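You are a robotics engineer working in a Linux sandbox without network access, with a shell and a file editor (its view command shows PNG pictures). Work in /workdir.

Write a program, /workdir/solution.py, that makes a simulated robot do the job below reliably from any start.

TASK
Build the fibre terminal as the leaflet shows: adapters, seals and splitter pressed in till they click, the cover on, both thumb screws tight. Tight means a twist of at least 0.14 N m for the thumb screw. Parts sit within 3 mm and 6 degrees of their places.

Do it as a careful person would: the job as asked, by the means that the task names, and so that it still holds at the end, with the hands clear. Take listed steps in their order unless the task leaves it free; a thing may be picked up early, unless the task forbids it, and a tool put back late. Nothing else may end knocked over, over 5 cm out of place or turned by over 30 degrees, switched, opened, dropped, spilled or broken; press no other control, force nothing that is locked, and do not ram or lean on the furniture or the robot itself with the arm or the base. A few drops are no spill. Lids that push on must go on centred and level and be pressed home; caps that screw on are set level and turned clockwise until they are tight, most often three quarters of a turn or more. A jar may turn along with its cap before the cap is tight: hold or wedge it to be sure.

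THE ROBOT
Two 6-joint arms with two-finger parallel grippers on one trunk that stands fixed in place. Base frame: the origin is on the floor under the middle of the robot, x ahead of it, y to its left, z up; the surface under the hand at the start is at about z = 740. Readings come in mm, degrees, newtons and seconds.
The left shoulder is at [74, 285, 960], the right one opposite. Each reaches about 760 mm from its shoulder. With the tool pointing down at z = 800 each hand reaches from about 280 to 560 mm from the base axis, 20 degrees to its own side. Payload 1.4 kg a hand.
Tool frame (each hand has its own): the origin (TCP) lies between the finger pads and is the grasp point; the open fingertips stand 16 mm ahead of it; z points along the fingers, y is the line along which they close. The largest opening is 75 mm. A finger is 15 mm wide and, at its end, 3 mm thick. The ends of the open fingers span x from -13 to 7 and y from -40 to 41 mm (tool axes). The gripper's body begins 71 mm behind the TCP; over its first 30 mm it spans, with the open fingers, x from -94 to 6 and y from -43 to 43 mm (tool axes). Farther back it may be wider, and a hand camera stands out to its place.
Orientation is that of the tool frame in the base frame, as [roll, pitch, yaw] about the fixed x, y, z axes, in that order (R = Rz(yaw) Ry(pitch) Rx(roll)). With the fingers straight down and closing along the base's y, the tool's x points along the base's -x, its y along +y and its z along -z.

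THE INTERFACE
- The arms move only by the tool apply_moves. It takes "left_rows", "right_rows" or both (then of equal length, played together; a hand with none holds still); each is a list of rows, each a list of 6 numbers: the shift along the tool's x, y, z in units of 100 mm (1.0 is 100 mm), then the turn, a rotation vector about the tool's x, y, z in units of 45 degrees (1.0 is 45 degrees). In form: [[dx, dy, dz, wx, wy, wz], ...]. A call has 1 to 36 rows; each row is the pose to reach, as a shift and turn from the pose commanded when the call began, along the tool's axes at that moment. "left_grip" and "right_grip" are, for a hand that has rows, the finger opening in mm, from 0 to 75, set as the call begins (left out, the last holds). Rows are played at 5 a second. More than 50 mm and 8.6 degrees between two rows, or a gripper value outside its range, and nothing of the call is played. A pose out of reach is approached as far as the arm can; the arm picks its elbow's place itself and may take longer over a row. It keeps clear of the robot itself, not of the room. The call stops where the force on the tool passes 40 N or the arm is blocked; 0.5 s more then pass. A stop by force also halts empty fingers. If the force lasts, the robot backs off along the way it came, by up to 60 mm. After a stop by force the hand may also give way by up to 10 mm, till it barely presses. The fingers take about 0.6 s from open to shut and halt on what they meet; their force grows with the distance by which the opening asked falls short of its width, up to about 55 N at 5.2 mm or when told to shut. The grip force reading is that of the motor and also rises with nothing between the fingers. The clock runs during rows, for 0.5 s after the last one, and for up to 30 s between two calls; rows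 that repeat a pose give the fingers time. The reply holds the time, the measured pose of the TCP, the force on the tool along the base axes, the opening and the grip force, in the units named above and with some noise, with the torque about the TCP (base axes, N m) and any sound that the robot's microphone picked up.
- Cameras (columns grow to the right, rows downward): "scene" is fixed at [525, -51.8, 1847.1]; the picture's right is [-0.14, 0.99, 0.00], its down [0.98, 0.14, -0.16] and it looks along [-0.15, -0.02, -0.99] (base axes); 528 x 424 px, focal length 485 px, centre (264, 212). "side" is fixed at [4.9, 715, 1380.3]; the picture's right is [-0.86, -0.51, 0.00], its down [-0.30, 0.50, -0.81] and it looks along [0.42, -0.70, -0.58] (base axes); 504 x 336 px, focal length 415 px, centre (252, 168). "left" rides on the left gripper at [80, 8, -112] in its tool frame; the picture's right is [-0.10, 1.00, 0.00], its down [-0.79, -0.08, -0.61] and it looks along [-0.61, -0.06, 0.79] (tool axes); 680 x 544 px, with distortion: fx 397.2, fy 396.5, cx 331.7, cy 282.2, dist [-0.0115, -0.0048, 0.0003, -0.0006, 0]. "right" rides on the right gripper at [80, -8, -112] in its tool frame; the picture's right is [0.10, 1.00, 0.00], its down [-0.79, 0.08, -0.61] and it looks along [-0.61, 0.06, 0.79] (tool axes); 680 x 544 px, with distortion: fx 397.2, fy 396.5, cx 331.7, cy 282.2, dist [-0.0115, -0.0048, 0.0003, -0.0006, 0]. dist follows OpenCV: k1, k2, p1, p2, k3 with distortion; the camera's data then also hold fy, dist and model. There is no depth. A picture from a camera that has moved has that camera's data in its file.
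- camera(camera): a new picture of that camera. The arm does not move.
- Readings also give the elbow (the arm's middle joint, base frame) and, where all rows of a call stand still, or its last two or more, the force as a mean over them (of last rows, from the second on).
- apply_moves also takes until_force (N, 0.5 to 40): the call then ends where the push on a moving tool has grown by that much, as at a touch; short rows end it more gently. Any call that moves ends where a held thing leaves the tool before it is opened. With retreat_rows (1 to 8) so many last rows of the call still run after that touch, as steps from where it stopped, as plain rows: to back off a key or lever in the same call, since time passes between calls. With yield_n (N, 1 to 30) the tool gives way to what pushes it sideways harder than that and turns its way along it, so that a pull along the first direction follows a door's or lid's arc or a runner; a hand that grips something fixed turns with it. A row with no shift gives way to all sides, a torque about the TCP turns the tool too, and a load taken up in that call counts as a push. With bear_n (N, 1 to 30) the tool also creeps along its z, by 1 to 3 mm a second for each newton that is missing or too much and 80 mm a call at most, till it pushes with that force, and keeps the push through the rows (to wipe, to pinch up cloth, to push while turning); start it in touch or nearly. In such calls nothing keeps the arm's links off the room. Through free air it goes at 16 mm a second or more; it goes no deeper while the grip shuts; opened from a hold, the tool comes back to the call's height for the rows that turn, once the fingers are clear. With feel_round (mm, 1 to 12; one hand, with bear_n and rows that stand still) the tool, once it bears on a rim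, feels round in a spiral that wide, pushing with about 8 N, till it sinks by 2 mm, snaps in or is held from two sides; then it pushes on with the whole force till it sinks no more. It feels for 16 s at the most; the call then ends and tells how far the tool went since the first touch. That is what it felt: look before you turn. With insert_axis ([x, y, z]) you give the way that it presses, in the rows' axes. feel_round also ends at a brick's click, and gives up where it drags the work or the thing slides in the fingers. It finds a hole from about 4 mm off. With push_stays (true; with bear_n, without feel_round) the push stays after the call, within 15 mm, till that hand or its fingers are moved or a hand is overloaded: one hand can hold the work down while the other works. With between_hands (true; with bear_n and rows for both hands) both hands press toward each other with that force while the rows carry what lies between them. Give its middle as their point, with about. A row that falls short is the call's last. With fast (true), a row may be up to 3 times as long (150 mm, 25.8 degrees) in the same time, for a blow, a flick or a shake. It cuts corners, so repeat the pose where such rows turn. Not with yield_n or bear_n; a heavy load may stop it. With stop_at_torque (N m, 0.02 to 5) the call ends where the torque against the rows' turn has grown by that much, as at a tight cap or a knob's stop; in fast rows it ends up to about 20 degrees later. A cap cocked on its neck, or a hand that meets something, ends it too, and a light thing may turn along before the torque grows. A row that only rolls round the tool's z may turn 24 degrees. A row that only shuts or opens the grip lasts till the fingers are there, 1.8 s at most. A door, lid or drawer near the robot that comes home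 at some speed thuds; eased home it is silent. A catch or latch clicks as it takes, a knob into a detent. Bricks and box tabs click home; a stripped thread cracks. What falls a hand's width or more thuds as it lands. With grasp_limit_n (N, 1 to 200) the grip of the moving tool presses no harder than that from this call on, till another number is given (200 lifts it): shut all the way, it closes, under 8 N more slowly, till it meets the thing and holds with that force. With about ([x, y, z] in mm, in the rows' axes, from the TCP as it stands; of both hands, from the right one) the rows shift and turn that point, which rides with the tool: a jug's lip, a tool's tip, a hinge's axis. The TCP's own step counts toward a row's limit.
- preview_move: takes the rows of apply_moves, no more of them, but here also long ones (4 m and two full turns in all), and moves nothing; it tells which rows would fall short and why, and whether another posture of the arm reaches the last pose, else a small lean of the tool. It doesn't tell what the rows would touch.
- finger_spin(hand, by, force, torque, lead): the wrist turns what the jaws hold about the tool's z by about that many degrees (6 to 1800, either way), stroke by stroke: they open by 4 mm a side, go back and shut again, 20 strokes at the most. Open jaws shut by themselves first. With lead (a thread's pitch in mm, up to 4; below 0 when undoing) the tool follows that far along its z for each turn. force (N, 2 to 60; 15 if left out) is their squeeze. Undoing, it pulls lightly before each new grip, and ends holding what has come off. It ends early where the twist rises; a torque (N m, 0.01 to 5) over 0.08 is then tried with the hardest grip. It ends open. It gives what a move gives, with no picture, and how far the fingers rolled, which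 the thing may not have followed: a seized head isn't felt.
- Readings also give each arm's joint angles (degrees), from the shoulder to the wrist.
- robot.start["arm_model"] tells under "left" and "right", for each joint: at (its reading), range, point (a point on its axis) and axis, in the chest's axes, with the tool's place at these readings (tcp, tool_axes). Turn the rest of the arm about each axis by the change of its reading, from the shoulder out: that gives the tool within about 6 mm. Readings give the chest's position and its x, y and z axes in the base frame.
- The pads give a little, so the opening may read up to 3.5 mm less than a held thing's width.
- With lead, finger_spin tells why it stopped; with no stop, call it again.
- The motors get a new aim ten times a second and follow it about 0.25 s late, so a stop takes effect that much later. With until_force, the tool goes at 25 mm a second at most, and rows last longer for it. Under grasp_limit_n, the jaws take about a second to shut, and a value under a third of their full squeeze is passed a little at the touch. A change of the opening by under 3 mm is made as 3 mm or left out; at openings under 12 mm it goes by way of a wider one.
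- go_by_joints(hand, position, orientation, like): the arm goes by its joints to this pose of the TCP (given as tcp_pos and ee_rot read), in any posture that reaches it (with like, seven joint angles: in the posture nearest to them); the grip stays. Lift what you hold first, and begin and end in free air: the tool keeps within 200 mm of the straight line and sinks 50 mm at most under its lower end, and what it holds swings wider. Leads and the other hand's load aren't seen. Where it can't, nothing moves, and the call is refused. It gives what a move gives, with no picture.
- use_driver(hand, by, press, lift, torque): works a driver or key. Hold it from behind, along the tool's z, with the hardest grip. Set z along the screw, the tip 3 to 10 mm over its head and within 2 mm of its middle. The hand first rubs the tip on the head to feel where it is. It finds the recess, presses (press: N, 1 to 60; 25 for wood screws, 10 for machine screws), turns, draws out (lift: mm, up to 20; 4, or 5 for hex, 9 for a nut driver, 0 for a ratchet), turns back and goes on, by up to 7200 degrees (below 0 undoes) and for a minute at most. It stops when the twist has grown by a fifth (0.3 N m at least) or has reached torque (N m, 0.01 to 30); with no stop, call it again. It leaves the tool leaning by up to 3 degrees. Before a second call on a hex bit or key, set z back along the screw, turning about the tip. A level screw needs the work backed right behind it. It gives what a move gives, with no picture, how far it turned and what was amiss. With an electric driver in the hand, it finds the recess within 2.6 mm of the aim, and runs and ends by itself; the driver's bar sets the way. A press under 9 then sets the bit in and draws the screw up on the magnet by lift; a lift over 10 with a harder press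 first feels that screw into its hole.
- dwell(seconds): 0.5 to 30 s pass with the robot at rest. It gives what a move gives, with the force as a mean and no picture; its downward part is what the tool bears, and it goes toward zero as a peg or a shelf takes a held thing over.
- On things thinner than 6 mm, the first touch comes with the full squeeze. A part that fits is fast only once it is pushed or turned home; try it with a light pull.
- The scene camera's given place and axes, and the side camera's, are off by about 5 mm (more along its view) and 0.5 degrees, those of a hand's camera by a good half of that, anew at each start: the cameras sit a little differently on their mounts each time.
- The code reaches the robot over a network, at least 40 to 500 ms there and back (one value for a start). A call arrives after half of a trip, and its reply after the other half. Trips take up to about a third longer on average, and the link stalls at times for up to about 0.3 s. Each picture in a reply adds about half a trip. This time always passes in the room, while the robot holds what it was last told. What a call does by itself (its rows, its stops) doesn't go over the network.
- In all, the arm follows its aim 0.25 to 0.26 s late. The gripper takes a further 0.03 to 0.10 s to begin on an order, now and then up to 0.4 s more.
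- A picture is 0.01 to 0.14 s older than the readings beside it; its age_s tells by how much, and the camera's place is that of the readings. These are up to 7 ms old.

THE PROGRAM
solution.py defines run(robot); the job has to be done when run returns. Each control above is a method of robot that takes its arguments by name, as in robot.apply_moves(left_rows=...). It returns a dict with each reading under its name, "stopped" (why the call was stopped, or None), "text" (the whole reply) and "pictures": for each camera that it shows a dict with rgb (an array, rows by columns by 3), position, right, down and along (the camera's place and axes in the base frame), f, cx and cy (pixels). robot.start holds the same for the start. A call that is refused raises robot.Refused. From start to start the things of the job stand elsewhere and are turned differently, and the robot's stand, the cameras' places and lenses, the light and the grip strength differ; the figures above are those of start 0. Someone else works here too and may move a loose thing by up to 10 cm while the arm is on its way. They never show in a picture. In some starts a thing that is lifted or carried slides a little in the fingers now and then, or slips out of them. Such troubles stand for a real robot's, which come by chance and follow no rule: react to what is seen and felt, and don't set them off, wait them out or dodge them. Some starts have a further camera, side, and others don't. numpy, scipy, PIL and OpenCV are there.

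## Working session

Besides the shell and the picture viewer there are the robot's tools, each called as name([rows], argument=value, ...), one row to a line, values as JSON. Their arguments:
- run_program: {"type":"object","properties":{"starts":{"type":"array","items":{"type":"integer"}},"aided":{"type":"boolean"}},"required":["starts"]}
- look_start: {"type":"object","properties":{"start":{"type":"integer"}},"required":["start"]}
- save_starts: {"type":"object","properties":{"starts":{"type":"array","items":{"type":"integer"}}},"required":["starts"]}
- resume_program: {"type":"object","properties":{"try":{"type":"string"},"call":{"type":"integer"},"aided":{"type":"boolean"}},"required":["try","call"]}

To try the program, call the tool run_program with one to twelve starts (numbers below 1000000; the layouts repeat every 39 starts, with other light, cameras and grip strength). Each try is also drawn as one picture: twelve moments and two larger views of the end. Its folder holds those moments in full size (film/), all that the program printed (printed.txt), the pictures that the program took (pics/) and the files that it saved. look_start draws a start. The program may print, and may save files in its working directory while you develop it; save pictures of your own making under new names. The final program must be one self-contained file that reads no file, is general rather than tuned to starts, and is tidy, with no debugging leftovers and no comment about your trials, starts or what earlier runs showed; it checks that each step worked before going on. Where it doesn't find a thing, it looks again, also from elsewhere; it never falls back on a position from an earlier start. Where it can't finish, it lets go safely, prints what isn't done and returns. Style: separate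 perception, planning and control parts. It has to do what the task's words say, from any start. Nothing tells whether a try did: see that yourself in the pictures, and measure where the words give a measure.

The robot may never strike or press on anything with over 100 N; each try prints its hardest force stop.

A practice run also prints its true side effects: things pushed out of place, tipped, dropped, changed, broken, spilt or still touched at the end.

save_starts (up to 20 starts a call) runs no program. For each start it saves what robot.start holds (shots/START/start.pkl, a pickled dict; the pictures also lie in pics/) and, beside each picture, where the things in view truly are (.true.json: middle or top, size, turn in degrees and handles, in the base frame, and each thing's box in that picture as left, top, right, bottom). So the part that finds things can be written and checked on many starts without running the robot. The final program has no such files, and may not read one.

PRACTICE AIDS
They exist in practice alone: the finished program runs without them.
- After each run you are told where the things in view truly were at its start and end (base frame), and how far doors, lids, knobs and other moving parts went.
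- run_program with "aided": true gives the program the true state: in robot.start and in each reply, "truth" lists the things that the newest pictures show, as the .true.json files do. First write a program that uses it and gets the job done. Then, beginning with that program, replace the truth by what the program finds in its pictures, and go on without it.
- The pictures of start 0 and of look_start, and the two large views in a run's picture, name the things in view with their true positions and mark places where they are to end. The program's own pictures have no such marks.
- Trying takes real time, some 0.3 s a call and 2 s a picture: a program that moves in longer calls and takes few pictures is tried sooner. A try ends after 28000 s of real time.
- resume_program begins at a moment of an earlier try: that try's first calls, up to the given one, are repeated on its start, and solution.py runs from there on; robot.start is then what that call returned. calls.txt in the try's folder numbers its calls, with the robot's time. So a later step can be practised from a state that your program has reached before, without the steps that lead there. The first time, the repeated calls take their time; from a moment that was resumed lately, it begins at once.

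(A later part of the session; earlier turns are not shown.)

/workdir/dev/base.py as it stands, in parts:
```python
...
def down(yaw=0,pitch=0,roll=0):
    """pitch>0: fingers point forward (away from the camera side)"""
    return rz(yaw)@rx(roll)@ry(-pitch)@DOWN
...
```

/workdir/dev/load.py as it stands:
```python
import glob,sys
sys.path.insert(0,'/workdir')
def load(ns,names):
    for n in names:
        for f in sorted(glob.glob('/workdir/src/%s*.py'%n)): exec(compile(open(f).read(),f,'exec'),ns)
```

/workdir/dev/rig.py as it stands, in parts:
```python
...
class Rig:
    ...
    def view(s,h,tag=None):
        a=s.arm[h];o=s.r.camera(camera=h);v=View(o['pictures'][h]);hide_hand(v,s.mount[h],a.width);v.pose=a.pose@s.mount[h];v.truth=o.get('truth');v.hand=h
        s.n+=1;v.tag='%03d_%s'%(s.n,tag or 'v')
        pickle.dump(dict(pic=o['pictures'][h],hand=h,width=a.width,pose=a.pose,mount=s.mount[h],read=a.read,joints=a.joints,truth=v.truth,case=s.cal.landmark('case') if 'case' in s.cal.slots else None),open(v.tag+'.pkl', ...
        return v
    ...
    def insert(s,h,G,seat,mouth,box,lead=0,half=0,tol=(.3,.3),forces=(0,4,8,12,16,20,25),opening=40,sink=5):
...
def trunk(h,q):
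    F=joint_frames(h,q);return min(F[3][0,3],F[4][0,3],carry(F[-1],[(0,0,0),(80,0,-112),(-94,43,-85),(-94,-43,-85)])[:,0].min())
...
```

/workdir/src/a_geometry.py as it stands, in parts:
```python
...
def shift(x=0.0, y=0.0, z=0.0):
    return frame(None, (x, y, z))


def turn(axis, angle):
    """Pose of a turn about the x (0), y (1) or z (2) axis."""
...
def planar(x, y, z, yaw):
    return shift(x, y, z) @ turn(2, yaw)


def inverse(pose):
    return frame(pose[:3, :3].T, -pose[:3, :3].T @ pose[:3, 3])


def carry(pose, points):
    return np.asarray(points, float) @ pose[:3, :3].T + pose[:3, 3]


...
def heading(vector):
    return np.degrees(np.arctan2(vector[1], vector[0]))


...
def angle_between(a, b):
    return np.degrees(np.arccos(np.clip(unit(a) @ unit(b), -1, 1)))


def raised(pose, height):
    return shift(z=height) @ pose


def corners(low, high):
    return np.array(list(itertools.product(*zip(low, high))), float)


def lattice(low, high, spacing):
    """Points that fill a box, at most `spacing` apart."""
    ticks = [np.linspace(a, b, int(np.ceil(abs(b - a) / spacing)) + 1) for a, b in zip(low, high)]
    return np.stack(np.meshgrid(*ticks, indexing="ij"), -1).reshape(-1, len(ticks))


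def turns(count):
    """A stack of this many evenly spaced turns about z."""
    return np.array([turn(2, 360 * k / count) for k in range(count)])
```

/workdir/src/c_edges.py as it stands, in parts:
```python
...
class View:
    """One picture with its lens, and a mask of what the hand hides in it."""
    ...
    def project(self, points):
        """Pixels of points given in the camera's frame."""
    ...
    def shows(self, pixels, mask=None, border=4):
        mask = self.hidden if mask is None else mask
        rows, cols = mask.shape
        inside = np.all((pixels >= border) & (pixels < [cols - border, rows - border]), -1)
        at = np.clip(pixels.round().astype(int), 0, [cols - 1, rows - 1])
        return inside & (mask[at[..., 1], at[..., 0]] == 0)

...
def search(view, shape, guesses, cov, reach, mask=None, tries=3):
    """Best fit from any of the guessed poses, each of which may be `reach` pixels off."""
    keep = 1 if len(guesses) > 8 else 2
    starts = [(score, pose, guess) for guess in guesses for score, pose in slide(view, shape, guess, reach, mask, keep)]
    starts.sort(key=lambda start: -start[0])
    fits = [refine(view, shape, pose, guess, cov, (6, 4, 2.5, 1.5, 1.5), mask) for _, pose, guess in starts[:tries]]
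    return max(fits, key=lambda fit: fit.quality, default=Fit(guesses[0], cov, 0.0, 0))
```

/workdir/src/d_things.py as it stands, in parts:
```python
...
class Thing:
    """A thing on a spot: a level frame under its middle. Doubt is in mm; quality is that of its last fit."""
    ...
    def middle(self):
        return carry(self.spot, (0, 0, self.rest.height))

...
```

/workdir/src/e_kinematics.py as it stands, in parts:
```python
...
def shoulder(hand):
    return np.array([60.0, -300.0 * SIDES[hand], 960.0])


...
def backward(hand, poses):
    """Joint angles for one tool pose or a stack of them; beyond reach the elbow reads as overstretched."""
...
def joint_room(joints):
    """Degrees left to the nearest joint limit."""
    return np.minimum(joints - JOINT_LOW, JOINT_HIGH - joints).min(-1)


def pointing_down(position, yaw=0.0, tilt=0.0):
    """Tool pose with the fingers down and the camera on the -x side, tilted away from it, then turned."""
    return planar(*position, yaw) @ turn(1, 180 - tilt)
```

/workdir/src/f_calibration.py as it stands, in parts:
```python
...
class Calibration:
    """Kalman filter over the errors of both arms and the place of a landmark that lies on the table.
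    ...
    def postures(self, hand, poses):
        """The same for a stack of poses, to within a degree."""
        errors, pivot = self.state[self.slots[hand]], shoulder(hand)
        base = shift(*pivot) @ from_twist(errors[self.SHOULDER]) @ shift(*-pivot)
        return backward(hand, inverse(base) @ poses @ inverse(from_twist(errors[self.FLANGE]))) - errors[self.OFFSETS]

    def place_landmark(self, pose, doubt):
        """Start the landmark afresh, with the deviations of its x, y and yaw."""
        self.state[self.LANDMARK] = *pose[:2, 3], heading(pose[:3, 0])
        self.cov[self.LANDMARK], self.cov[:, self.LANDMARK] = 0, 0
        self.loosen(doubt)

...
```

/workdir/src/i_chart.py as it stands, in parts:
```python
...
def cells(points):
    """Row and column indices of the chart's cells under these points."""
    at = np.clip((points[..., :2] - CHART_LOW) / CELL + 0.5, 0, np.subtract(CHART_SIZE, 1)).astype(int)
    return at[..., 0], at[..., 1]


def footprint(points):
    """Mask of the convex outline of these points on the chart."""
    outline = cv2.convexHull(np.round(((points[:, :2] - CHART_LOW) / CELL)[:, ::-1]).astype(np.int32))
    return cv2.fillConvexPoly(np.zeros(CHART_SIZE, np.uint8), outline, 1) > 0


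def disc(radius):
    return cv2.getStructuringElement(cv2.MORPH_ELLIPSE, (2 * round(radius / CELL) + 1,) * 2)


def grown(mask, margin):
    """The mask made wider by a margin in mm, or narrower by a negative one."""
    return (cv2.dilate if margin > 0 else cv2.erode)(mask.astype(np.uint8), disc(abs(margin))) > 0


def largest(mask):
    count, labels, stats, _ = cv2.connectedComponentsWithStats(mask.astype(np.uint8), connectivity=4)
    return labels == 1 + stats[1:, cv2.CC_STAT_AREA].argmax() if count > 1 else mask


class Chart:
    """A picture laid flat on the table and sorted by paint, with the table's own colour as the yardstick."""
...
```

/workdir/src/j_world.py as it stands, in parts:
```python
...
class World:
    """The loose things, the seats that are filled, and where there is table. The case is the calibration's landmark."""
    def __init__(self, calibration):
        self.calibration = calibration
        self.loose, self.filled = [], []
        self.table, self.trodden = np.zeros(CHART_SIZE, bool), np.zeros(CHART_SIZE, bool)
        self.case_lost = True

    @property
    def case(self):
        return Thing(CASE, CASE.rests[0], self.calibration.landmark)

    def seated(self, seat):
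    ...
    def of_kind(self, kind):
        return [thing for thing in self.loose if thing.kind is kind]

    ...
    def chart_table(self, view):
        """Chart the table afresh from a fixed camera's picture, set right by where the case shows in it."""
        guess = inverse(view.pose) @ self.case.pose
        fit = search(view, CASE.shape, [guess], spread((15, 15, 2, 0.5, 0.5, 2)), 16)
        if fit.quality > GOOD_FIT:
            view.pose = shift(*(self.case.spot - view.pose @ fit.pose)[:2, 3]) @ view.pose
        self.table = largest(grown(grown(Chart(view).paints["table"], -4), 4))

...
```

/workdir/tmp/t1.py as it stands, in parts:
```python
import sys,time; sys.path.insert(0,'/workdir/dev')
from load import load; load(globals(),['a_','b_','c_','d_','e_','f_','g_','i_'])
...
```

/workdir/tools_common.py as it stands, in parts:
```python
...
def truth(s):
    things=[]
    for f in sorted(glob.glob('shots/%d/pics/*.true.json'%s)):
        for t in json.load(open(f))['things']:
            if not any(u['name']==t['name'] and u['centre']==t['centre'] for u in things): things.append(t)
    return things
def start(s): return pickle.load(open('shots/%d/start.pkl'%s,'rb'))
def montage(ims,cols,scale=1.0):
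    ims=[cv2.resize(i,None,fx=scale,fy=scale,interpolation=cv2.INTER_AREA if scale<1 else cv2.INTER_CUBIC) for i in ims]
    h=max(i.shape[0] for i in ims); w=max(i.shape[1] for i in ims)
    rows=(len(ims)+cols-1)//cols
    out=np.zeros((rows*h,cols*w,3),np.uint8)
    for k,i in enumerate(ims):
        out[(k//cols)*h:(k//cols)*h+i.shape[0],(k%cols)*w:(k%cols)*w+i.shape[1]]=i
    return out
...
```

```bash
cd /workdir; cat > src/k_grasps.py <<'E'
# =============================================================================
# Planning: the ways to take hold of each kind of thing
# =============================================================================

FINGERTIP, TIP_HALF_WIDTH, FINGER_ROOM = 16.0, 5.6, 12.0


@dataclass(frozen=True)
class Pinch:
    """A hold on a thing at rest: the fingers close along y turned by `yaw`, their axis runs through `point`,
    and their lowest corner is `tips` high. An exact hold is fit for seating the thing."""
    roll: int
    yaw: float
    width: float
    point: tuple
    tips: float = 1.5
    exact: bool = False

    def tool(self, yaw, tilt, steepest=None):
        lean = np.radians(abs(tilt) if steepest is None else steepest)
        depth = (self.point[2] - self.tips - TIP_HALF_WIDTH * np.sin(lean)) / np.cos(lean)
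        return pointing_down(self.point, self.yaw + yaw, tilt) @ shift(z=depth - FINGERTIP)


@dataclass(frozen=True, eq=False)
class Grasp:
    """The tool's pose over the spot where a thing is taken, and over the spot where it is given up."""
    start: Rest
    end: Rest
    take: np.ndarray
    give: np.ndarray
    width: float
    cost: float
    exact: bool = False
    askew: bool = False

    @property
    def opening(self):
        return min(self.width + FINGER_ROOM * (2 if self.askew else 1), 75.0)


PINCHES = {
    CASE: [Pinch(0, 90, 3, (-93.5, 0, 28), 14), Pinch(0, 90, 3, (93.5, 0, 28), 14), Pinch(0, 0, 3, (0, 68.5, 28), 14)],
    COVER: [Pinch(0, 0, 14, (0, 0, 28), 18, True), Pinch(0, 90, 44, (0, 0, 28), 18)],
    DECK: [Pinch(0, 0, 52, (0, 0, 8), 2, True)],
    ADAPTER: [Pinch(0, 0, 27.4, (0, 0, 7), 1.5, True), Pinch(0, 90, 21.6, (0, 0, 6))],
    SPOOL: [Pinch(0, 0, 43, (0, 0, 14), 3, True)],
    CAPSULE: [Pinch(0, 0, 20, (0, 0, 14), 9.5, True), Pinch(90, 90, 20, (0, 0, 10), 3), Pinch(180, 90, 20, (0, 0, 9))],
    SPLITTER: [Pinch(0, 0, 22, (0, 0, 12.5), 8, True), Pinch(90, 90, 70, (0, 0, 11), 3),
               Pinch(180, 90, 70, (0, 0, 7.75))],
    SEAL: [Pinch(0, 0, 13.3, (0, 0, 10), 4, True), Pinch(90, 90, 21.8, (0, 0, 6.65)), Pinch(90, 0, 16.5, (0, 0, 6.65)),
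           Pinch(180, 90, 21.8, (0, 0, 8.25))],
    SCREW: [Pinch(90, 90, 21.5, (0, 0, 10.7), 4), Pinch(180, 90, 21.5, (0, 0, 6.5))],
}
TILTS = (0, 12, -12, 24, -24, 35, -35, 45)
# Tilts at taking and at giving up. A thing set down nearly on its next side drops onto it; one that is seated can't.
FLIPS = ((40, -32), (45, -27), (35, -37), (-32, 40), (-27, 45), (-37, 35))
FULL_FLIPS = ((45, -45), (40, -50), (35, -55), (-37, 53), (-32, 58))


def carrying_grasps(kind, rest, pinch, yaw):
    for tilt in TILTS:
        tool, exact = pinch.tool(yaw, tilt), pinch.exact and abs(tilt) < 30
        cost = (tilt / (18 if exact else 30)) ** 2 + (0 if pinch is PINCHES[kind][0] else 0.3)
        yield Grasp(rest, rest, tool, tool, pinch.width, cost, exact)
        if tilt > 30 and pinch.width < 45 and rest.twins <= 2 and kind is not CASE:
            for skew in (-25, 25):
                yield Grasp(rest, rest, pinch.tool(yaw + skew, tilt), tool, pinch.width, cost + 5, askew=True)


def flipping_grasps(kind, rest, pinch, yaw):
    """Grasps that roll the thing about the fingers' closing axis by a quarter turn toward upright."""
    end = next(other for other in kind.rests if other.roll == rest.roll - 90)
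    for first, second in FLIPS if end.stable else FULL_FLIPS:
        take, give = pinch.tool(yaw, first), pinch.tool(yaw, second, abs(first))
        pose = give @ inverse(take) @ kind.lying(rest)
        if abs(angle_between(pose[:3, 2], Z) - end.roll) < 30:
            give = turn(2, 180 if pose[1, 2] > 0.5 else 0) @ raised(give, -carry(pose, kind.points)[:, 2].min())
            yield Grasp(rest, end, take, give, pinch.width, 0.02 * abs(abs(first) - 40), exact=not end.stable)


def grasps_of(kind):
    for pinch in PINCHES[kind]:
        rest = next(rest for rest in kind.rests if rest.roll == pinch.roll)
        for yaw in (0, 180) if rest.twins == 1 or rest.roll else (0,):
            yield from carrying_grasps(kind, rest, pinch, yaw)
            if rest.roll and pinch.yaw == 90:
                yield from flipping_grasps(kind, rest, pinch, yaw)


GRASPS = {kind: list(grasps_of(kind)) for kind in PINCHES}
E
cat > src/l_terrain.py <<'E'
# =============================================================================
# Planning: room for the hands
# =============================================================================

LEAFLET_NEAREST, LEAFLET_SLOPE, LEAFLET_HEIGHT = 560.0, 3.5, 280.0
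TRUNK_FRONT = 200.0
# Points of the hand in the tool frame: its body, camera and wrist, and those that must stay ahead of the trunk.
BODY = np.concatenate([lattice((-94, -50, -125), (7, 50, -71), 17)[3::4], corners((-94, -50, -125), (7, 50, -71)),
                       corners((62, -18, -130), (96, 18, -96)), lattice((20, 0, -125), (60, 0, -125), 20),
                       [-44, 0, -200] + 70 * turns(12)[:, :3, 0]])
HAND_ENDS = np.array([(0, 0, 0), (80, 0, -112), (-94, 43, -85), (-94, -43, -85), (-44, 0, -166), (-44, 0, -240)], float)


def finger_points(opening):
    sections, points = np.array(FINGER[::-1], float), []
    for z in (16, 11, 6, 0, -6, -13, -22, -34, -46, -58):
        back, front, thickness = (np.interp(z, sections[:, 0], column) for column in sections.T[1:])
        for x in np.linspace(back, front, 3 if z > 10 else 5):
            points += [(x, side * (opening / 2 + thickness), z) for side in (-1, 1)]
            points += [(x, side * opening / 2, z) for side in (-1, 1) if z > 10]
    return np.array(points)


def box_points(points):
    """Points that fill the box round these, closely enough to feel any obstacle."""
    return lattice(points.min(0), points.max(0), 18)


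def spread_out(poses, points):
    """The points under each pose of a stack."""
    poses = poses.astype(np.float32)
    return np.asarray(points, np.float32) @ poses[:, :3, :3].transpose(0, 2, 1) + poses[:, None, :3, 3]


class Terrain:
    """Heights of all that stands on the table, and the part of the table where things may be set down."""

    def __init__(self, world, without=()):
        self.height, self.widened = np.full(CHART_SIZE, TABLE, np.float32), {}
        table = world.table | grown(world.trodden | footprint(world.case.points), 6)
        leaflet = footprint(GRID[table]) & ~table & (GRID[..., 0] > LEAFLET_NEAREST)
        leaflet = grown(largest(grown(leaflet, -20)), 24)
        depth = np.cumsum(np.maximum.accumulate(leaflet, 0), 0) * CELL
        self.height += np.minimum(LEAFLET_SLOPE * depth, LEAFLET_HEIGHT)
        self.taken = depth > 0
        for thing in world.things:
            if thing not in without:
                self.taken |= footprint(thing.points)
                for hull in thing.kind.shape.hulls:
                    hull = carry(thing.pose, hull)
                    np.maximum(self.height, footprint(hull) * np.float32(hull[:, 2].max()), out=self.height)
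        among_things = footprint(GRID[world.trodden | footprint(world.case.points)])
        self.ground = among_things | (grown(among_things, 30) & grown(grown(table, 10), -16))

    def clearance(self, poses, points, margin):
        """For each pose, how high its lowest point is over all that lies within the margin sideways."""
        if margin not in self.widened:
            self.widened[margin] = cv2.dilate(self.height, disc(margin))
        points = spread_out(poses, points)
        return (points[..., 2] - self.widened[margin][cells(points)]).min(1)

    def vacant(self, spots, kind, rest, margin, barred=False):
        """On which spots the thing would lie on the table, with this margin to all else."""
        free = self.ground & ~grown(self.taken | barred, margin)
        outline = box_points(carry(kind.lying(rest), kind.points) * [1, 1, 0])
        vacant = free[cells(spots[:, :3, 3])]
        vacant[vacant] = free[cells(spread_out(spots[vacant], outline))].all(1)
        return vacant
E
cat > src/m_planner.py <<'E'
# =============================================================================
# Planning: which hand takes what, how, and by which way
# =============================================================================

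HOVER, HOP_COST, YAWS = 48.0, 3.0, 24
SEAL_OF_REACH = 30.0  # the elbow is not to be straighter than this


def strain(calibration, hand, poses, rise=HOVER):
    """Cost of reaching each tool pose from above; infinite where a joint or the trunk is in the way."""
    joints = calibration.postures(hand, np.stack([poses, raised(poses, rise)]))
    room, elbow = joint_room(joints).min(0), joints[..., 2].min(0)
    ahead = spread_out(poses, HAND_ENDS)[..., 0].min(1) - TRUNK_FRONT
    cost = ((np.maximum(16 - room, 0) / 9) ** 2 + (np.maximum(60 - elbow, 0) / 22) ** 2
            + (np.maximum(20 - ahead, 0) / 14) ** 2)
    return np.where((room > 4) & (elbow > SEAL_OF_REACH) & (ahead > 0), cost, np.inf)


def entry_pose(seat, place, held, along=0.0, across=0.0, height=0.0, lead=1.0):
    """Tool pose that brings the held part's toe to a point of the seat's mouth, with this share of its lead."""
    toward_camera = np.sign(held[..., 0, 0]) if seat.toe else 1
    toe = shift(toward_camera * seat.toe)
    return (place @ shift(toward_camera * along, across, seat.mouth + height) @ toe
            @ turn(1, toward_camera * seat.lead * lead) @ inverse(held @ toe))


@dataclass
class Hop:
    """One carry: `take` is the tool's pose over the thing's spot, and `spot` is where the thing is to go."""
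    cost: float
    hand: str
    thing: Thing
    grasp: Grasp
    take: np.ndarray
    spot: np.ndarray
    goal: int = None


class Planner:
    """Plans the carrying of one thing among the others, off the barred part of the table."""

    def __init__(self, world, thing, barred=False, ignoring=()):
        self.calibration, self.thing, self.barred = world.calibration, thing, barred
        self.terrain = Terrain(world, (thing, *ignoring))

    def effort(self, hand, poses, opening):
        """Cost of each tool pose: that of reaching it, and more where the hand has little room."""
        cost = strain(self.calibration, hand, poses)
        for points, least, wanted in ((finger_points(opening), (2, 0.3), (8, 0.3)), (BODY, (8, 4), (16, 10))):
            for (margin, height), fine in ((least, np.inf), (wanted, 1.2)):
                able = np.flatnonzero(cost < np.inf)
                cost[able[self.terrain.clearance(poses[able], points, margin) < height]] += fine
        return cost

    def staging_spots(self):
        """Well spread places with room round them, each in all turns, and the vacant ones among them for each rest."""
        kind = self.thing.kind
        openness = cv2.distanceTransform((self.terrain.ground & ~(self.terrain.taken | self.barred)).astype(np.uint8),
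                                         cv2.DIST_L2, 5)[::5, ::5].ravel() * CELL
        points, half_width = GRID[::5, ::5].reshape(-1, 2), np.ptp(kind.points[:, 1]) / 2
        near = np.min([np.linalg.norm(points - shoulder(hand)[:2], axis=1) for hand in SIDES], 0) < 540
        chosen = []
        for k in sorted(np.flatnonzero(near & (openness > half_width + 6)), key=lambda k: -openness[k]):
            if len(chosen) < 70 and all(np.linalg.norm(points[k] - other) > 40 for other in chosen):
                chosen.append(points[k])
        spots = np.array([shift(*point, TABLE) @ turns(YAWS) for point in chosen]).reshape(-1, 4, 4)
        return spots, {rest: self.terrain.vacant(spots, kind, rest, 12 if kind.pattern else 20, self.barred)
                       & rest.stable for rest in kind.rests}

    def _efforts_at(self, hand, spots, vacant, tool, opening):
        cost = np.full(len(spots), np.inf)
        cost[vacant] = self.effort(hand, spots[vacant] @ tool, opening)
        return cost

    def _goal_efforts(self, hand, grasp, goals, seats):
        if seats is None:
            return self.effort(hand, goals @ grasp.give, grasp.opening)
        if not grasp.exact:
            return np.full(len(goals), np.inf)
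        entries = np.array([entry_pose(seat, goal, inverse(grasp.give)) for seat, goal in zip(seats, goals)])
        return np.maximum(self.effort(hand, goals @ grasp.give, grasp.opening), strain(self.calibration, hand, entries, 30))

    def next_hop(self, goals, seats=None):
        """The first hop of the cheapest way onto any of the goal spots, or None. Seats say how each goal is entered."""
        thing, choices = self.thing, list(itertools.product(SIDES, GRASPS[self.thing.kind]))
        twins = turns(thing.rest.twins)
        takes = {choice: self.effort(choice[0], thing.spot @ twins @ choice[1].take, choice[1].opening) + choice[1].cost
                 for choice in choices if choice[1].start == thing.rest}
        onward = {}
        for hand, grasp in choices:
            cost = self._goal_efforts(hand, grasp, goals, seats)
            onward[hand, grasp] = cost.min(), goals[cost.argmin()], int(cost.argmin())

        def best_hop():
            hand, grasp = min(takes, key=lambda choice: takes[choice].min() + onward[choice][0])
            cost, spot, goal = onward[hand, grasp]
            return Hop(cost + takes[hand, grasp].min(), hand, thing, grasp,
                       twins[takes[hand, grasp].argmin()] @ grasp.take, spot, goal)

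        if best_hop().cost > HOP_COST:
            self._add_staging(choices, onward)
        return best_hop() if best_hop().cost < np.inf else None

    def _add_staging(self, choices, onward):
        """Lower the onward cost of each hold wherever setting the thing down and taking it anew does better."""
        spots, vacant = self.staging_spots()
        if not len(spots):
            return
        takes, gives = {}, {}
        for hand, grasp in choices:
            takes[hand, grasp] = self._efforts_at(hand, spots, vacant[grasp.start], grasp.take, grasp.opening)
            gives[hand, grasp] = (takes[hand, grasp] if grasp.give is grasp.take else
                                  self._efforts_at(hand, spots, vacant[grasp.end], grasp.give, grasp.opening))
        for _ in range(3):
            from_spot = {}
            for rest in self.thing.kind.rests:
                costs = [1.5 * takes[hand, grasp] + grasp.cost + onward[hand, grasp][0]
                         for hand, grasp in choices if grasp.start == rest]
                alike = np.min(costs + [np.full(len(spots), np.inf)], 0).reshape(-1, rest.twins, YAWS // rest.twins)
                from_spot[rest] = np.repeat(alike.min(1, keepdims=True), rest.twins, 1).ravel()
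            for hand, grasp in choices:
                cost = gives[hand, grasp] + HOP_COST + from_spot[grasp.end]
                cost += np.linalg.norm(spots[:, :2, 3] - self.thing.middle[:2], axis=1) / 1000
                if cost.min() < onward[hand, grasp][0]:
                    onward[hand, grasp] = cost.min(), spots[cost.argmin()], None

    def hop_into(self, landmark, seats):
        """The first hop toward any of these seats; its goal is then an index into them."""
        twins = turns(self.thing.kind.rests[0].twins)
        hop = self.next_hop(np.concatenate([landmark @ seat.place @ twins for seat in seats]),
                            [seat for seat in seats for _ in twins])
        return hop if hop is None or hop.goal is None else replace(hop, goal=hop.goal // len(twins))

    def hop_aside(self):
        """A hop onto any vacant spot."""
        spots, vacant = self.staging_spots()
        spots = spots[vacant[self.thing.rest]]
        return self.next_hop(spots) if len(spots) else None

    def place_to_leave(self, hand, grasp):
        """The best vacant spot for the thing as it is held now, or None."""
        spots, vacant = self.staging_spots()
        cost = self._efforts_at(hand, spots, vacant[grasp.start], grasp.take, grasp.opening)
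        return spots[cost.argmin()] if np.any(cost < np.inf) else None


def screwing_pose(place, yaw=0.0):
    """The tool upright on the head of a screw that stands at this place."""
    return pointing_down(carry(place, (0, 0, 21 + FINGERTIP)), yaw)


def work_cost(world, spots):
    """How awkward the work would be with the case on each of these spots."""
    total = np.zeros(len(spots))
    for seat in itertools.chain(*STEPS):
        lying = world.of_kind(seat.kind)
        near_hand = "left" if lying and np.mean([thing.middle[1] for thing in lying]) > 0 else "right"
        twins = turns(min(seat.kind.rests[0].twins, 8))
        tools = [(seat.place @ twin @ grasp.give, grasp.cost) for twin in twins for grasp in GRASPS[seat.kind]
                 if grasp.exact]
        total += np.min([strain(world.calibration, hand, spots @ tool) + cost + HOP_COST * (hand != near_hand)
                         for hand in SIDES for tool, cost in tools], 0)
        if seat.kind is SCREW:
            heads = spots @ screwing_pose(seat.place)
            total += np.min([np.sort([strain(world.calibration, hand, heads @ twin, 25) for twin in turns(12)], 0)[5]
                             for hand in SIDES], 0)
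    return total


def case_places(world):
    """Spots that make the work easier than where the case stands, best first, each with the things in its way."""
    case, movable = world.case, [thing for thing in world.loose if thing.kind in GRASPS]
    spots = np.concatenate([shift(*point, TABLE) @ turns(YAWS) for point in lattice((320, -320), (540, 160), 20)])
    spots = spots[Terrain(world, (case, *movable)).vacant(spots, CASE, CASE.rests[0], 14)]
    in_way = np.zeros((len(spots), len(movable)), bool)
    for k, thing in enumerate(movable):
        offsets = box_points(thing.points)[None, :, :2] - spots[:, None, :2, 3]
        in_way[:, k] = np.all(np.abs(offsets @ spots[:, :2, :2]) < [95 + 24, 70 + 24], -1).any(1)
    cost = 3 * HOP_COST + in_way @ [HOP_COST * (2 if thing.kind.pattern else 1) for thing in movable]
    cost += work_cost(world, spots) + np.linalg.norm(spots[:, :2, 3] - case.middle[:2], axis=1) / 100
    present = work_cost(world, case.spot[None])[0]
    trace("case places", n=len(spots), present=present, best=cost.min(initial=999))  # DEV
    return [(spots[k], list(itertools.compress(movable, in_way[k]))) for k in np.argsort(cost)[:30] if cost[k] < present]


def route(world, hand, start, goal, points):
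    """Joint waypoints from one posture to another that keep these points of the hand clear of everything."""
    terrain, up = Terrain(world), -np.eye(6)[1]

    def drawn_in(joints):
        hub = backward(hand, pointing_down(shoulder(hand) + [370, 0, -70]))
        return np.r_[np.clip(joints[0], -35, 35), hub[1:5], np.clip(joints[5], -90, 90)]

    def room(waypoints):
        legs = [np.linspace(a, b, 3 + int(np.abs(b - a).max() / 4)) for a, b in zip([start, *waypoints], waypoints)]
        poses = np.array([world.calibration.tool(hand, joints) for joints in np.concatenate(legs)])
        left = np.minimum(terrain.clearance(poses, points, 12),
                          spread_out(poses, HAND_ENDS)[..., 0].min(1) - TRUNK_FRONT + 15)
        return left.min() - min(15, left[0] - 1, left[-1] - 1)

    ways = [[goal]] + [[start + lift * up, goal + lift * up, goal] for lift in (4, 9, 16)]
    ways += [[start + lift * up, drawn_in(start), drawn_in(goal), goal + lift * up, goal] for lift in (0, 8)]
    return next((way for way in ways if room(way) >= 0), None) or max(ways, key=room)


class Viewpoints:
    """Poses from which a hand can look at the table, of which each is used once."""

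    POINTS = np.c_[lattice((230, -490), (730, 510), 20), np.zeros(26 * 51) + TABLE + 8]

    def __init__(self, view):
        self.hand, self.lens = view.hand, view
        base, side = shoulder(self.hand), SIDES[self.hand]
        self.poses = np.array([pointing_down((x, y * side, z), heading((x - base[0], y * side - base[1])) + yaw, tilt)
                               for x, y, z in lattice((270, -430, 835), (570, 110, 955), 60)
                               for yaw in (-75, -35, 0, 35, 75) for tilt in (-20, 0, 20, 40)])
        self.poses = self.poses[joint_room(backward(self.hand, self.poses)) > 8]
        self.unused = np.ones(len(self.poses), bool)

    def usable(self, world):
        able = self.unused & (strain(world.calibration, self.hand, self.poses, 0) < 1)
        points = np.concatenate([BODY, finger_points(75)[:8]])
        return np.flatnonzero(able)[Terrain(world).clearance(self.poses[able], points, 36) > 30]

    def showing(self, which, points):
        """For each of these poses, which of the points it shows from above and near enough."""
        cameras = self.poses[which] @ self.lens.mount
        rays = (points - cameras[:, None, :3, 3]).astype(np.float32)
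        local, distance = rays @ cameras[:, :3, :3].astype(np.float32), np.linalg.norm(rays, axis=2)
        return ((distance < 420) & (np.minimum(local[..., 2], -rays[..., 2]) > 0.62 * distance)
                & self.lens.shows(self.lens.project(local), self.roomy, 35))

    @cached_property
    def roomy(self):
        return cv2.dilate(self.lens.hidden, np.ones((61, 61), np.uint8))

    def of_case(self, world, count):
        """Poses that show the case well, in postures that differ as much as may be, in a handy order."""
        which = self.usable(world)
        share = self.showing(which, box_points(world.case.points)[::3]).mean(1)
        which = which[np.argsort(-share)][:max(np.sum(share > 0.7 * share.max()), count)]
        joints, chosen = backward(self.hand, self.poses[which]), [0]
        apart = np.linalg.norm(joints[:, None] - joints, axis=2)
        while len(chosen) < count:
            chosen.append(apart[chosen].min(0).argmax())
        for k in range(1, count):
            chosen[k:] = sorted(chosen[k:], key=lambda other: apart[chosen[k - 1], other])
        self.unused[which[chosen]] = False
        return self.poses[which[chosen]]

    def best(self, world, interest):
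        """The pose that shows most of what is of interest among POINTS: its worth, its index and what it shows."""
        which = self.usable(world)
        shown = self.showing(which, self.POINTS)
        best = (shown @ interest).argmax()
        return shown[best] @ interest, which[best], shown[best]
E
python - <<'E'
p='/workdir/src/m_planner.py';s=open(p).read()
s=s.replace('SEAL_OF_REACH','LEAST_ELBOW');open(p,'w').write(s)
p='/workdir/src/j_world.py';s=open(p).read()
s=s.replace('''        self.case_lost = True

    @property
    def case(self):
        return Thing(CASE, CASE.rests[0], self.calibration.landmark)
''','''        self._case, self.case_lost = Thing(CASE, CASE.rests[0], np.eye(4)), True

    @property
    def case(self):
        self._case.spot = self.calibration.landmark
        return self._case
''');open(p,'w').write(s)
E
cat > dev/offline.py <<'E'
import sys,time; sys.path.insert(0,'/workdir/dev')
from load import load
def trace(*a,**k):
    if VERB: print(*a,*['%s=%s'%(n,np.round(v,2) if not isinstance(v,(str,type(None))) else v) for n,v in k.items()])
VERB=False
load(globals(),['a_','b_','c_','d_','e_','f_','g_','i_','j_','k_','l_','m_'])
from tools_common import *
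np.set_printoptions(linewidth=200,suppress=True,precision=2)
KIND={'flanged adapter':ADAPTER,'cable seal':SEAL,'thumb screw':SCREW,'splitter cassette':SPLITTER,'desiccant capsule':CAPSULE,'slack spool':SPOOL,'splice deck':DECK,'terminal cover':COVER,'screw holder':HOLDER,'terminal case':CASE}
def world_of(s,rng=None):
    w=World(Calibration());ts=[t for t in truth(s) if t['name'] in KIND]
    v=View(start(s)['pictures']['scene'])
    for t in ts:
        k=KIND[t['name']];x,y,z=t['centre']
        if k is CASE: w.calibration.place_landmark(planar(x,y,TABLE,t['yaw']),(1,1,1));continue
        rest=k.rests[1] if t['tilt'] else k.rests[0]
        w.loose.append(Thing(k,rest,planar(x,y,TABLE,t['yaw']+(180*rng.integers(2) if rng and t['tilt'] else 0))))
        w.trodden|=footprint(w.loose[-1].points)
    w.trodden|=footprint(w.case.points)
    w.chart_table(v)
    # what the arms hide at the start is seen later
    hid=grown(Chart(v).paints['black'],30)&footprint(GRID[w.table])&(GRID[...,0]<600);w.table|=hid
    return w
def draw(w,terr=None,S=1):
    terr=terr or Terrain(w);h=terr.height-TABLE
    im=np.full((*CHART_SIZE,3),120,np.uint8);im[w.table]=(200,200,200);im[terr.ground]=(220,255,220)
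    m=h>0;im[m]=np.stack([255-np.clip(h*4,0,255),np.zeros_like(h),np.clip(h*4,0,255)],-1)[m]
    return np.ascontiguousarray(im[::-1,::-1])
E
cat > tmp/t2.py <<'E'
import sys; sys.path.insert(0,'/workdir/dev')
from offline import *
import offline
def desc(h): return '%s%s%d%s%s(%.1f)'%(h.hand[0].upper(),'x' if h.grasp.exact else '',round(np.degrees(np.arcsin(h.grasp.take[2,0]))*-1),'f' if h.grasp.start!=h.grasp.end else '','s' if h.grasp.askew else '',h.cost)
def do(w,h):
    t=h.thing
    if t.kind is CASE: w.calibration.place_landmark(h.spot,(1,1,1))
    else: t.rest,t.spot=h.grasp.end,h.spot
ims=[]
for s in map(int,sys.argv[1:]):
    t0=time.time();w=world_of(s,np.random.default_rng(s));out=[];im0=draw(w);n=0
    for spot,way in case_places(w):
        if Planner(w,w.case,ignoring=way).next_hop(spot[None]) is None: out.append('-');continue
        barred=grown(footprint(carry(spot,CASE.points)),10)
        for t in way:
            h=Planner(w,t,barred).hop_aside()
            if h is None: out.append('NOCLEAR '+t.kind.name);continue
            out.append('clr '+t.kind.name+desc(h));do(w,h);n+=1
        for k in range(4):
            h=Planner(w,w.case).next_hop(spot[None])
            if h is None: out.append('NOCASE');break
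            out.append('case'+desc(h)+str(h.spot[:2,3]));do(w,h);n+=1
            if h.goal is not None: break
        break
    im1=draw(w);t1=time.time()
    for step in STEPS:
        kind=step[0].kind;out.append('|'+kind.name[:4])
        for k in range(12):
            seats=[x for x in step if x not in w.filled]
            if not seats: break
            hs=[h for t in w.of_kind(kind) if (h:=Planner(w,t).hop_into(w.case.spot,seats))]
            if not hs: out.append('FAIL' if w.of_kind(kind) else 'none');break
            h=min(hs,key=lambda h:h.cost);out.append(desc(h));n+=1
            if h.goal is None: do(w,h)
            else: w.loose.remove(h.thing);w.filled.append(seats[h.goal])
        else: out.append('LOOP')
    print(s,'n',n,'t %.0f %.0f'%(t1-t0,time.time()-t1),' '.join(out),flush=True)
    cv2.putText(im0,str(s),(3,24),0,0.9,(0,0,255));ims+=[im0,im1]
cv2.imwrite('tmp/a%s.png'%sys.argv[1],montage(ims,6,0.55))
E
OMP_NUM_THREADS=1 python tmp/t2.py 0 1 5
```

```text
0 n 16 t 3 8 caseL35(2.2)[440.   0.] |adap Rx0(0.0) Rx0(0.0) Rx12(0.4) Rx-12(0.5) |seal R-32f(3.9) Lx12(0.4) L35f(5.8) Rx-12(1.2) |caps Rx0(0.0) |spoo Rx-12(1.7) |spli Rx0(1.7) |deck Lx24(3.4) |cove Lx12(0.4) |scre Lx40f(0.0) Lx35f(1.8)
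1 n 17 t 3 6 clr sealL40f(0.0) caseL12(0.2)[440. -40.] |adap Rx0(0.0) Rx0(0.0) Rx0(0.0) Rx24(1.8) |seal Rx12(0.5) R40f(5.0) Lx24(1.9) |caps Rx0(0.0) |spoo Rx0(0.3) |spli Rx24(3.0) |deck Lx12(0.8) |cove Lx12(1.3) |scre Rx-32f(0.3) R24(5.1) Rx40f(0.0)
5 n 24 t 2 7 clr adapterRx0(0.0) clr sealR0(0.3) clr splitterLx12(1.1) clr screwR12(0.3) clr screwR24(0.6) caseL12(1.1)[ 460. -120.] |adap Rx0(0.0) Rx0(0.0) Rx0(0.0) R35(4.8) Rx0(0.0) |seal R40f(3.3) Rx0(0.3) L40f(3.6) Rx-12(0.6) |caps Rx0(0.0) |spoo FAIL |spli Lx12(5.6) Rx12(1.7) |deck Lx0(14.7) R35(10.9) Rx24(3.0) |cove FAIL |scre Rx35f(1.3) R0(3.0) Rx40f(0.0)
```

```bash
cd /workdir; export OMP_NUM_THREADS=1 OPENBLAS_NUM_THREADS=1; (python tmp/t2.py $(seq 0 19) > tmp/o0.txt 2>&1 & python tmp/t2.py $(seq 20 38) > tmp/o1.txt 2>&1; wait); cat tmp/o0.txt tmp/o1.txt | python -c "
import sys,re
for l in sys.stdin:
    p=l.split('|');print(p[0].strip()[:170],'|',' '.join(x for x in p[1:] if re.search('FAIL|LOOP|none',x) or any(float(c)>6.5 for c in re.findall(r'\(([\d.]+)\)',x))))"
```

```text
0 n 16 t 3 8 caseL35(2.2)[440.   0.] | 
1 n 17 t 3 6 clr sealL40f(0.0) caseL12(0.2)[440. -40.] | 
2 n 21 t 3 11 clr spoolRx0(0.0) caseL24(4.4)[500. 120.] caseR-12(0.6)[ 400. -320.] | 
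3 n 21 t 3 15 clr screwR0(0.0) caseR12(0.3)[380. -80.] | adap Rx0(0.0) Rx12(0.6) R24(4.3) Rx0(0.0) R35(6.9) Rx0(0.2)  seal R40f(3.0) Rx0(0.0) L35(8.4) L40f(3.1) Lx0(0.0) 
4 n 20 t 3 12 clr sealL0(0.3) caseR-12(2.1)[440.   0.] | seal L-32f(3.6) Lx12(0.4) R0(7.6) R40f(4.2) Rx-12(1.2) 
5 n 24 t 2 8 clr adapterRx0(0.0) clr sealR0(0.3) clr splitterLx12(1.1) clr screwR12(0.3) clr screwR24(0.6) caseL12(1.1)[ 460. -120.] | spoo FAIL  deck Lx0(14.7) R35(10.9) Rx24(3.0)  cove FAIL 
6 n 25 t 3 15 clr spoolRx0(0.0) clr adapterRx0(0.0) clr adapterRx0(0.0) clr screwR0(0.0) caseL45(4.0)[ 420. -180.] | seal R12(6.8) R40f(3.0) Rx0(0.0) R35(9.5) R-37f(3.1) Rx0(0.0)  cove Lx0(7.8) Rx24(3.7) 
7 n 18 t 3 11 caseR0(0.3)[460. -80.] | scre R35s(10.8) Rx40f(0.0) L45s(11.8) Rx40f(0.0)

8 n 27 t 2 17 clr capsuleRx0(0.0) clr screwR0(0.1) caseR35(1.6)[ 460. -160.] | deck Lx0(8.2) R35(4.9) Rx0(0.0)  cove L35(11.2) R45(6.1) Rx0(0.3) 
9 n 20 t 4 10 clr adapterRx0(0.0) clr sealR0(0.3) clr splitterRx0(0.0) caseR12(0.5)[ 480. -200.] | adap Rx0(0.0) Rx0(0.1) Rx-12(0.5) R45(7.8) Rx-12(0.7)  scre Rx-37f(0.1) FAIL

10 n 21 t 3 10 clr splitterRx0(0.0) clr screwR0(0.0) caseR12(0.6)[ 440. -300.] | 
11 n 23 t 3 7 clr capsuleLx0(0.0) clr adapterRx0(0.0) clr sealL40f(0.0) clr screwR0(0.0) caseL12(3.7)[410. -60.] caseR0(0.3)[420. -60.] | spli R35s(10.7) Rx0(1.2) 
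12 n 16 t 2 11 | 
13 n 17 t 3 13 caseR12(1.2)[ 460. -100.] | seal R-37f(3.5) Rx0(0.5) R24(8.0) R-37f(4.0) Rx-12(0.9)  spli FAIL 
14 n 18 t 2 12 | 
15 n 24 t 2 9 clr adapterRx0(0.0) clr adapterRx0(0.0) clr adapterR24(0.9) clr sealR0(0.3) caseR35(1.4)[ 480. -200.] | seal R35f(4.4) Rx0(0.0) R35(10.5) L40f(3.1) Rx0(0.0)  deck Lx0(8.6) R35(5.3) Rx0(0.0)  cove FAIL 
16 n 17 t 3 11 caseL12(0.4)[440. -20.] | 
17 n 19 t 2 10 caseL12(0.2)[440. -20.] | seal R24(7.9) R-37f(3.9) Rx-12(0.8) L35(10.3) L-37f(3.5) Lx12(0.5)  scre Rx40f(0.0) R45s(10.9) Rx40f(0.0)

18 n 16 t 2 13 | seal R-27f(3.7) Rx0(0.3) R24(8.7) R45f(4.7) Lx12(1.3)  scre L-12(3.2) Lx40f(0.0) FAIL

19 n 17 t 2 10 caseL12(0.5)[380.  40.] | seal L35f(4.6) Lx0(0.0) R0(6.7) R40f(3.3) Rx0(0.3) 
20 n 19 t 3 8 clr screwL0(0.0) clr screwR0(0.0) caseL12(3.6)[390. -80.] caseR0(0.0)[360. -80.] | 
21 n 20 t 3 13 caseR-12(2.1)[440. -40.] | seal R-27f(4.7) Rx12(0.5) R0(8.5) R40f(5.1) Lx24(1.9) 
22 n 19 t 3 8 clr adapterLx0(0.0) clr screwR0(0.0) caseR0(0.4)[440. -20.] | seal L40f(3.7) Lx12(0.5) R0(7.2) R40f(3.8) Rx-12(0.8) 
23 n 25 t 2 15 clr spoolRx0(0.0) clr adapterRx0(0.0) caseR24(1.1)[ 420. -240.] | seal R40f(3.2) Rx0(0.0) R24(7.1) R40f(3.1) Rx0(0.0)  spli R35s(11.1) Rx0(1.2) 
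24 n 20 t 3 7 clr spoolRx0(0.0) clr sealR40f(0.0) caseR12(0.5)[ 500. -180.] | adap Rx0(0.0) Rx0(0.0) Rx0(0.0) R35(7.2) Rx0(0.0)  seal Rx0(1.0) R-12(8.1) R40f(4.4) Rx-12(1.3)  spli FAIL 
25 n 23 t 2 5 clr sealR40f(0.0) clr splitterR35(1.4) clr screwR0(0.0) caseR35(5.3)[ 480. -320.] caseR0(0.2)[ 480. -300.] | cove FAIL 
26 n 20 t 3 15 caseL0(3.4)[420. 150.] caseL0(0.0)[440.  40.] | seal R40f(3.2) Lx0(0.1) R35f(6.7) Lx24(2.1) 
27 n 22 t 3 13 clr capsuleRx0(0.0) clr adapterRx0(0.0) clr adapterRx0(0.0) caseR24(0.9)[ 500. -200.] | seal R-37f(3.7) Rx0(0.6) R0(7.4) L40f(4.1) Rx-12(1.1)  spli FAIL 
28 n 24 t 3 11 clr adapterRx0(0.0) clr adapterRx0(0.0) clr splitterRx12(0.7) clr screwR0(0.0) caseL-12(3.9)[ 460. -100.] caseR-12(0.5)[ 420. -100.] | 
29 n 24 t 2 17 clr adapterRx0(0.0) caseR0(0.3)[ 440. -160.] | seal R0(6.3) R40f(3.0) Rx0(0.0) R35(8.3) R40f(3.5) Rx12(0.4) 
30 n 19 t 3 9 clr screwR0(0.0) caseL12(0.5)[360. -60.] | 
31 n 22 t 3 10 clr spoolRx0(0.0) clr adapterRx0(0.0) clr splitterRx0(0.1) caseR0(0.0)[ 480. -160.] | 
32 n 23 t 3 12 clr adapterRx0(0.2) clr adapterRx0(0.0) clr screwR0(0.0) caseR-12(0.9)[ 420. -180.] | cove L0(8.6) R24(4.4) Rx0(0.0) 
33 n 18 t 3 12 caseR12(0.5)[420. -20.] | seal R40f(3.0) Rx0(0.0) R-35(9.4) R40f(4.0) Lx-12(0.7) 
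34 n 18 t 3 10 caseR12(0.2)[ 460. -120.] | caps FAIL 
35 n 20 t 2 5 clr sealR40f(0.0) clr splitterR35(1.4) caseR35(1.6)[ 440. -180.] | deck Lx0(9.2) R45(6.0) Rx0(0.0)  cove FAIL 
36 n 22 t 3 15 clr capsuleRx0(0.0) clr adapterRx0(0.0) caseL24(0.9)[360. -80.] | seal L40f(3.4) Rx0(0.0) L35(8.5) L40f(3.1) Rx0(0.0) 
37 n 17 t 3 9 caseL12(0.2)[440. -20.] | 
38 n 21 t 3 16 caseR24(1.0)[440. -40.] | seal R-32f(3.6) Rx12(0.5) L0(8.2) L40f(4.9) Lx24(1.9)  spli L45(7.7) Rx12(1.6)  cove L45(6.7) Lx12(1.2) 
```

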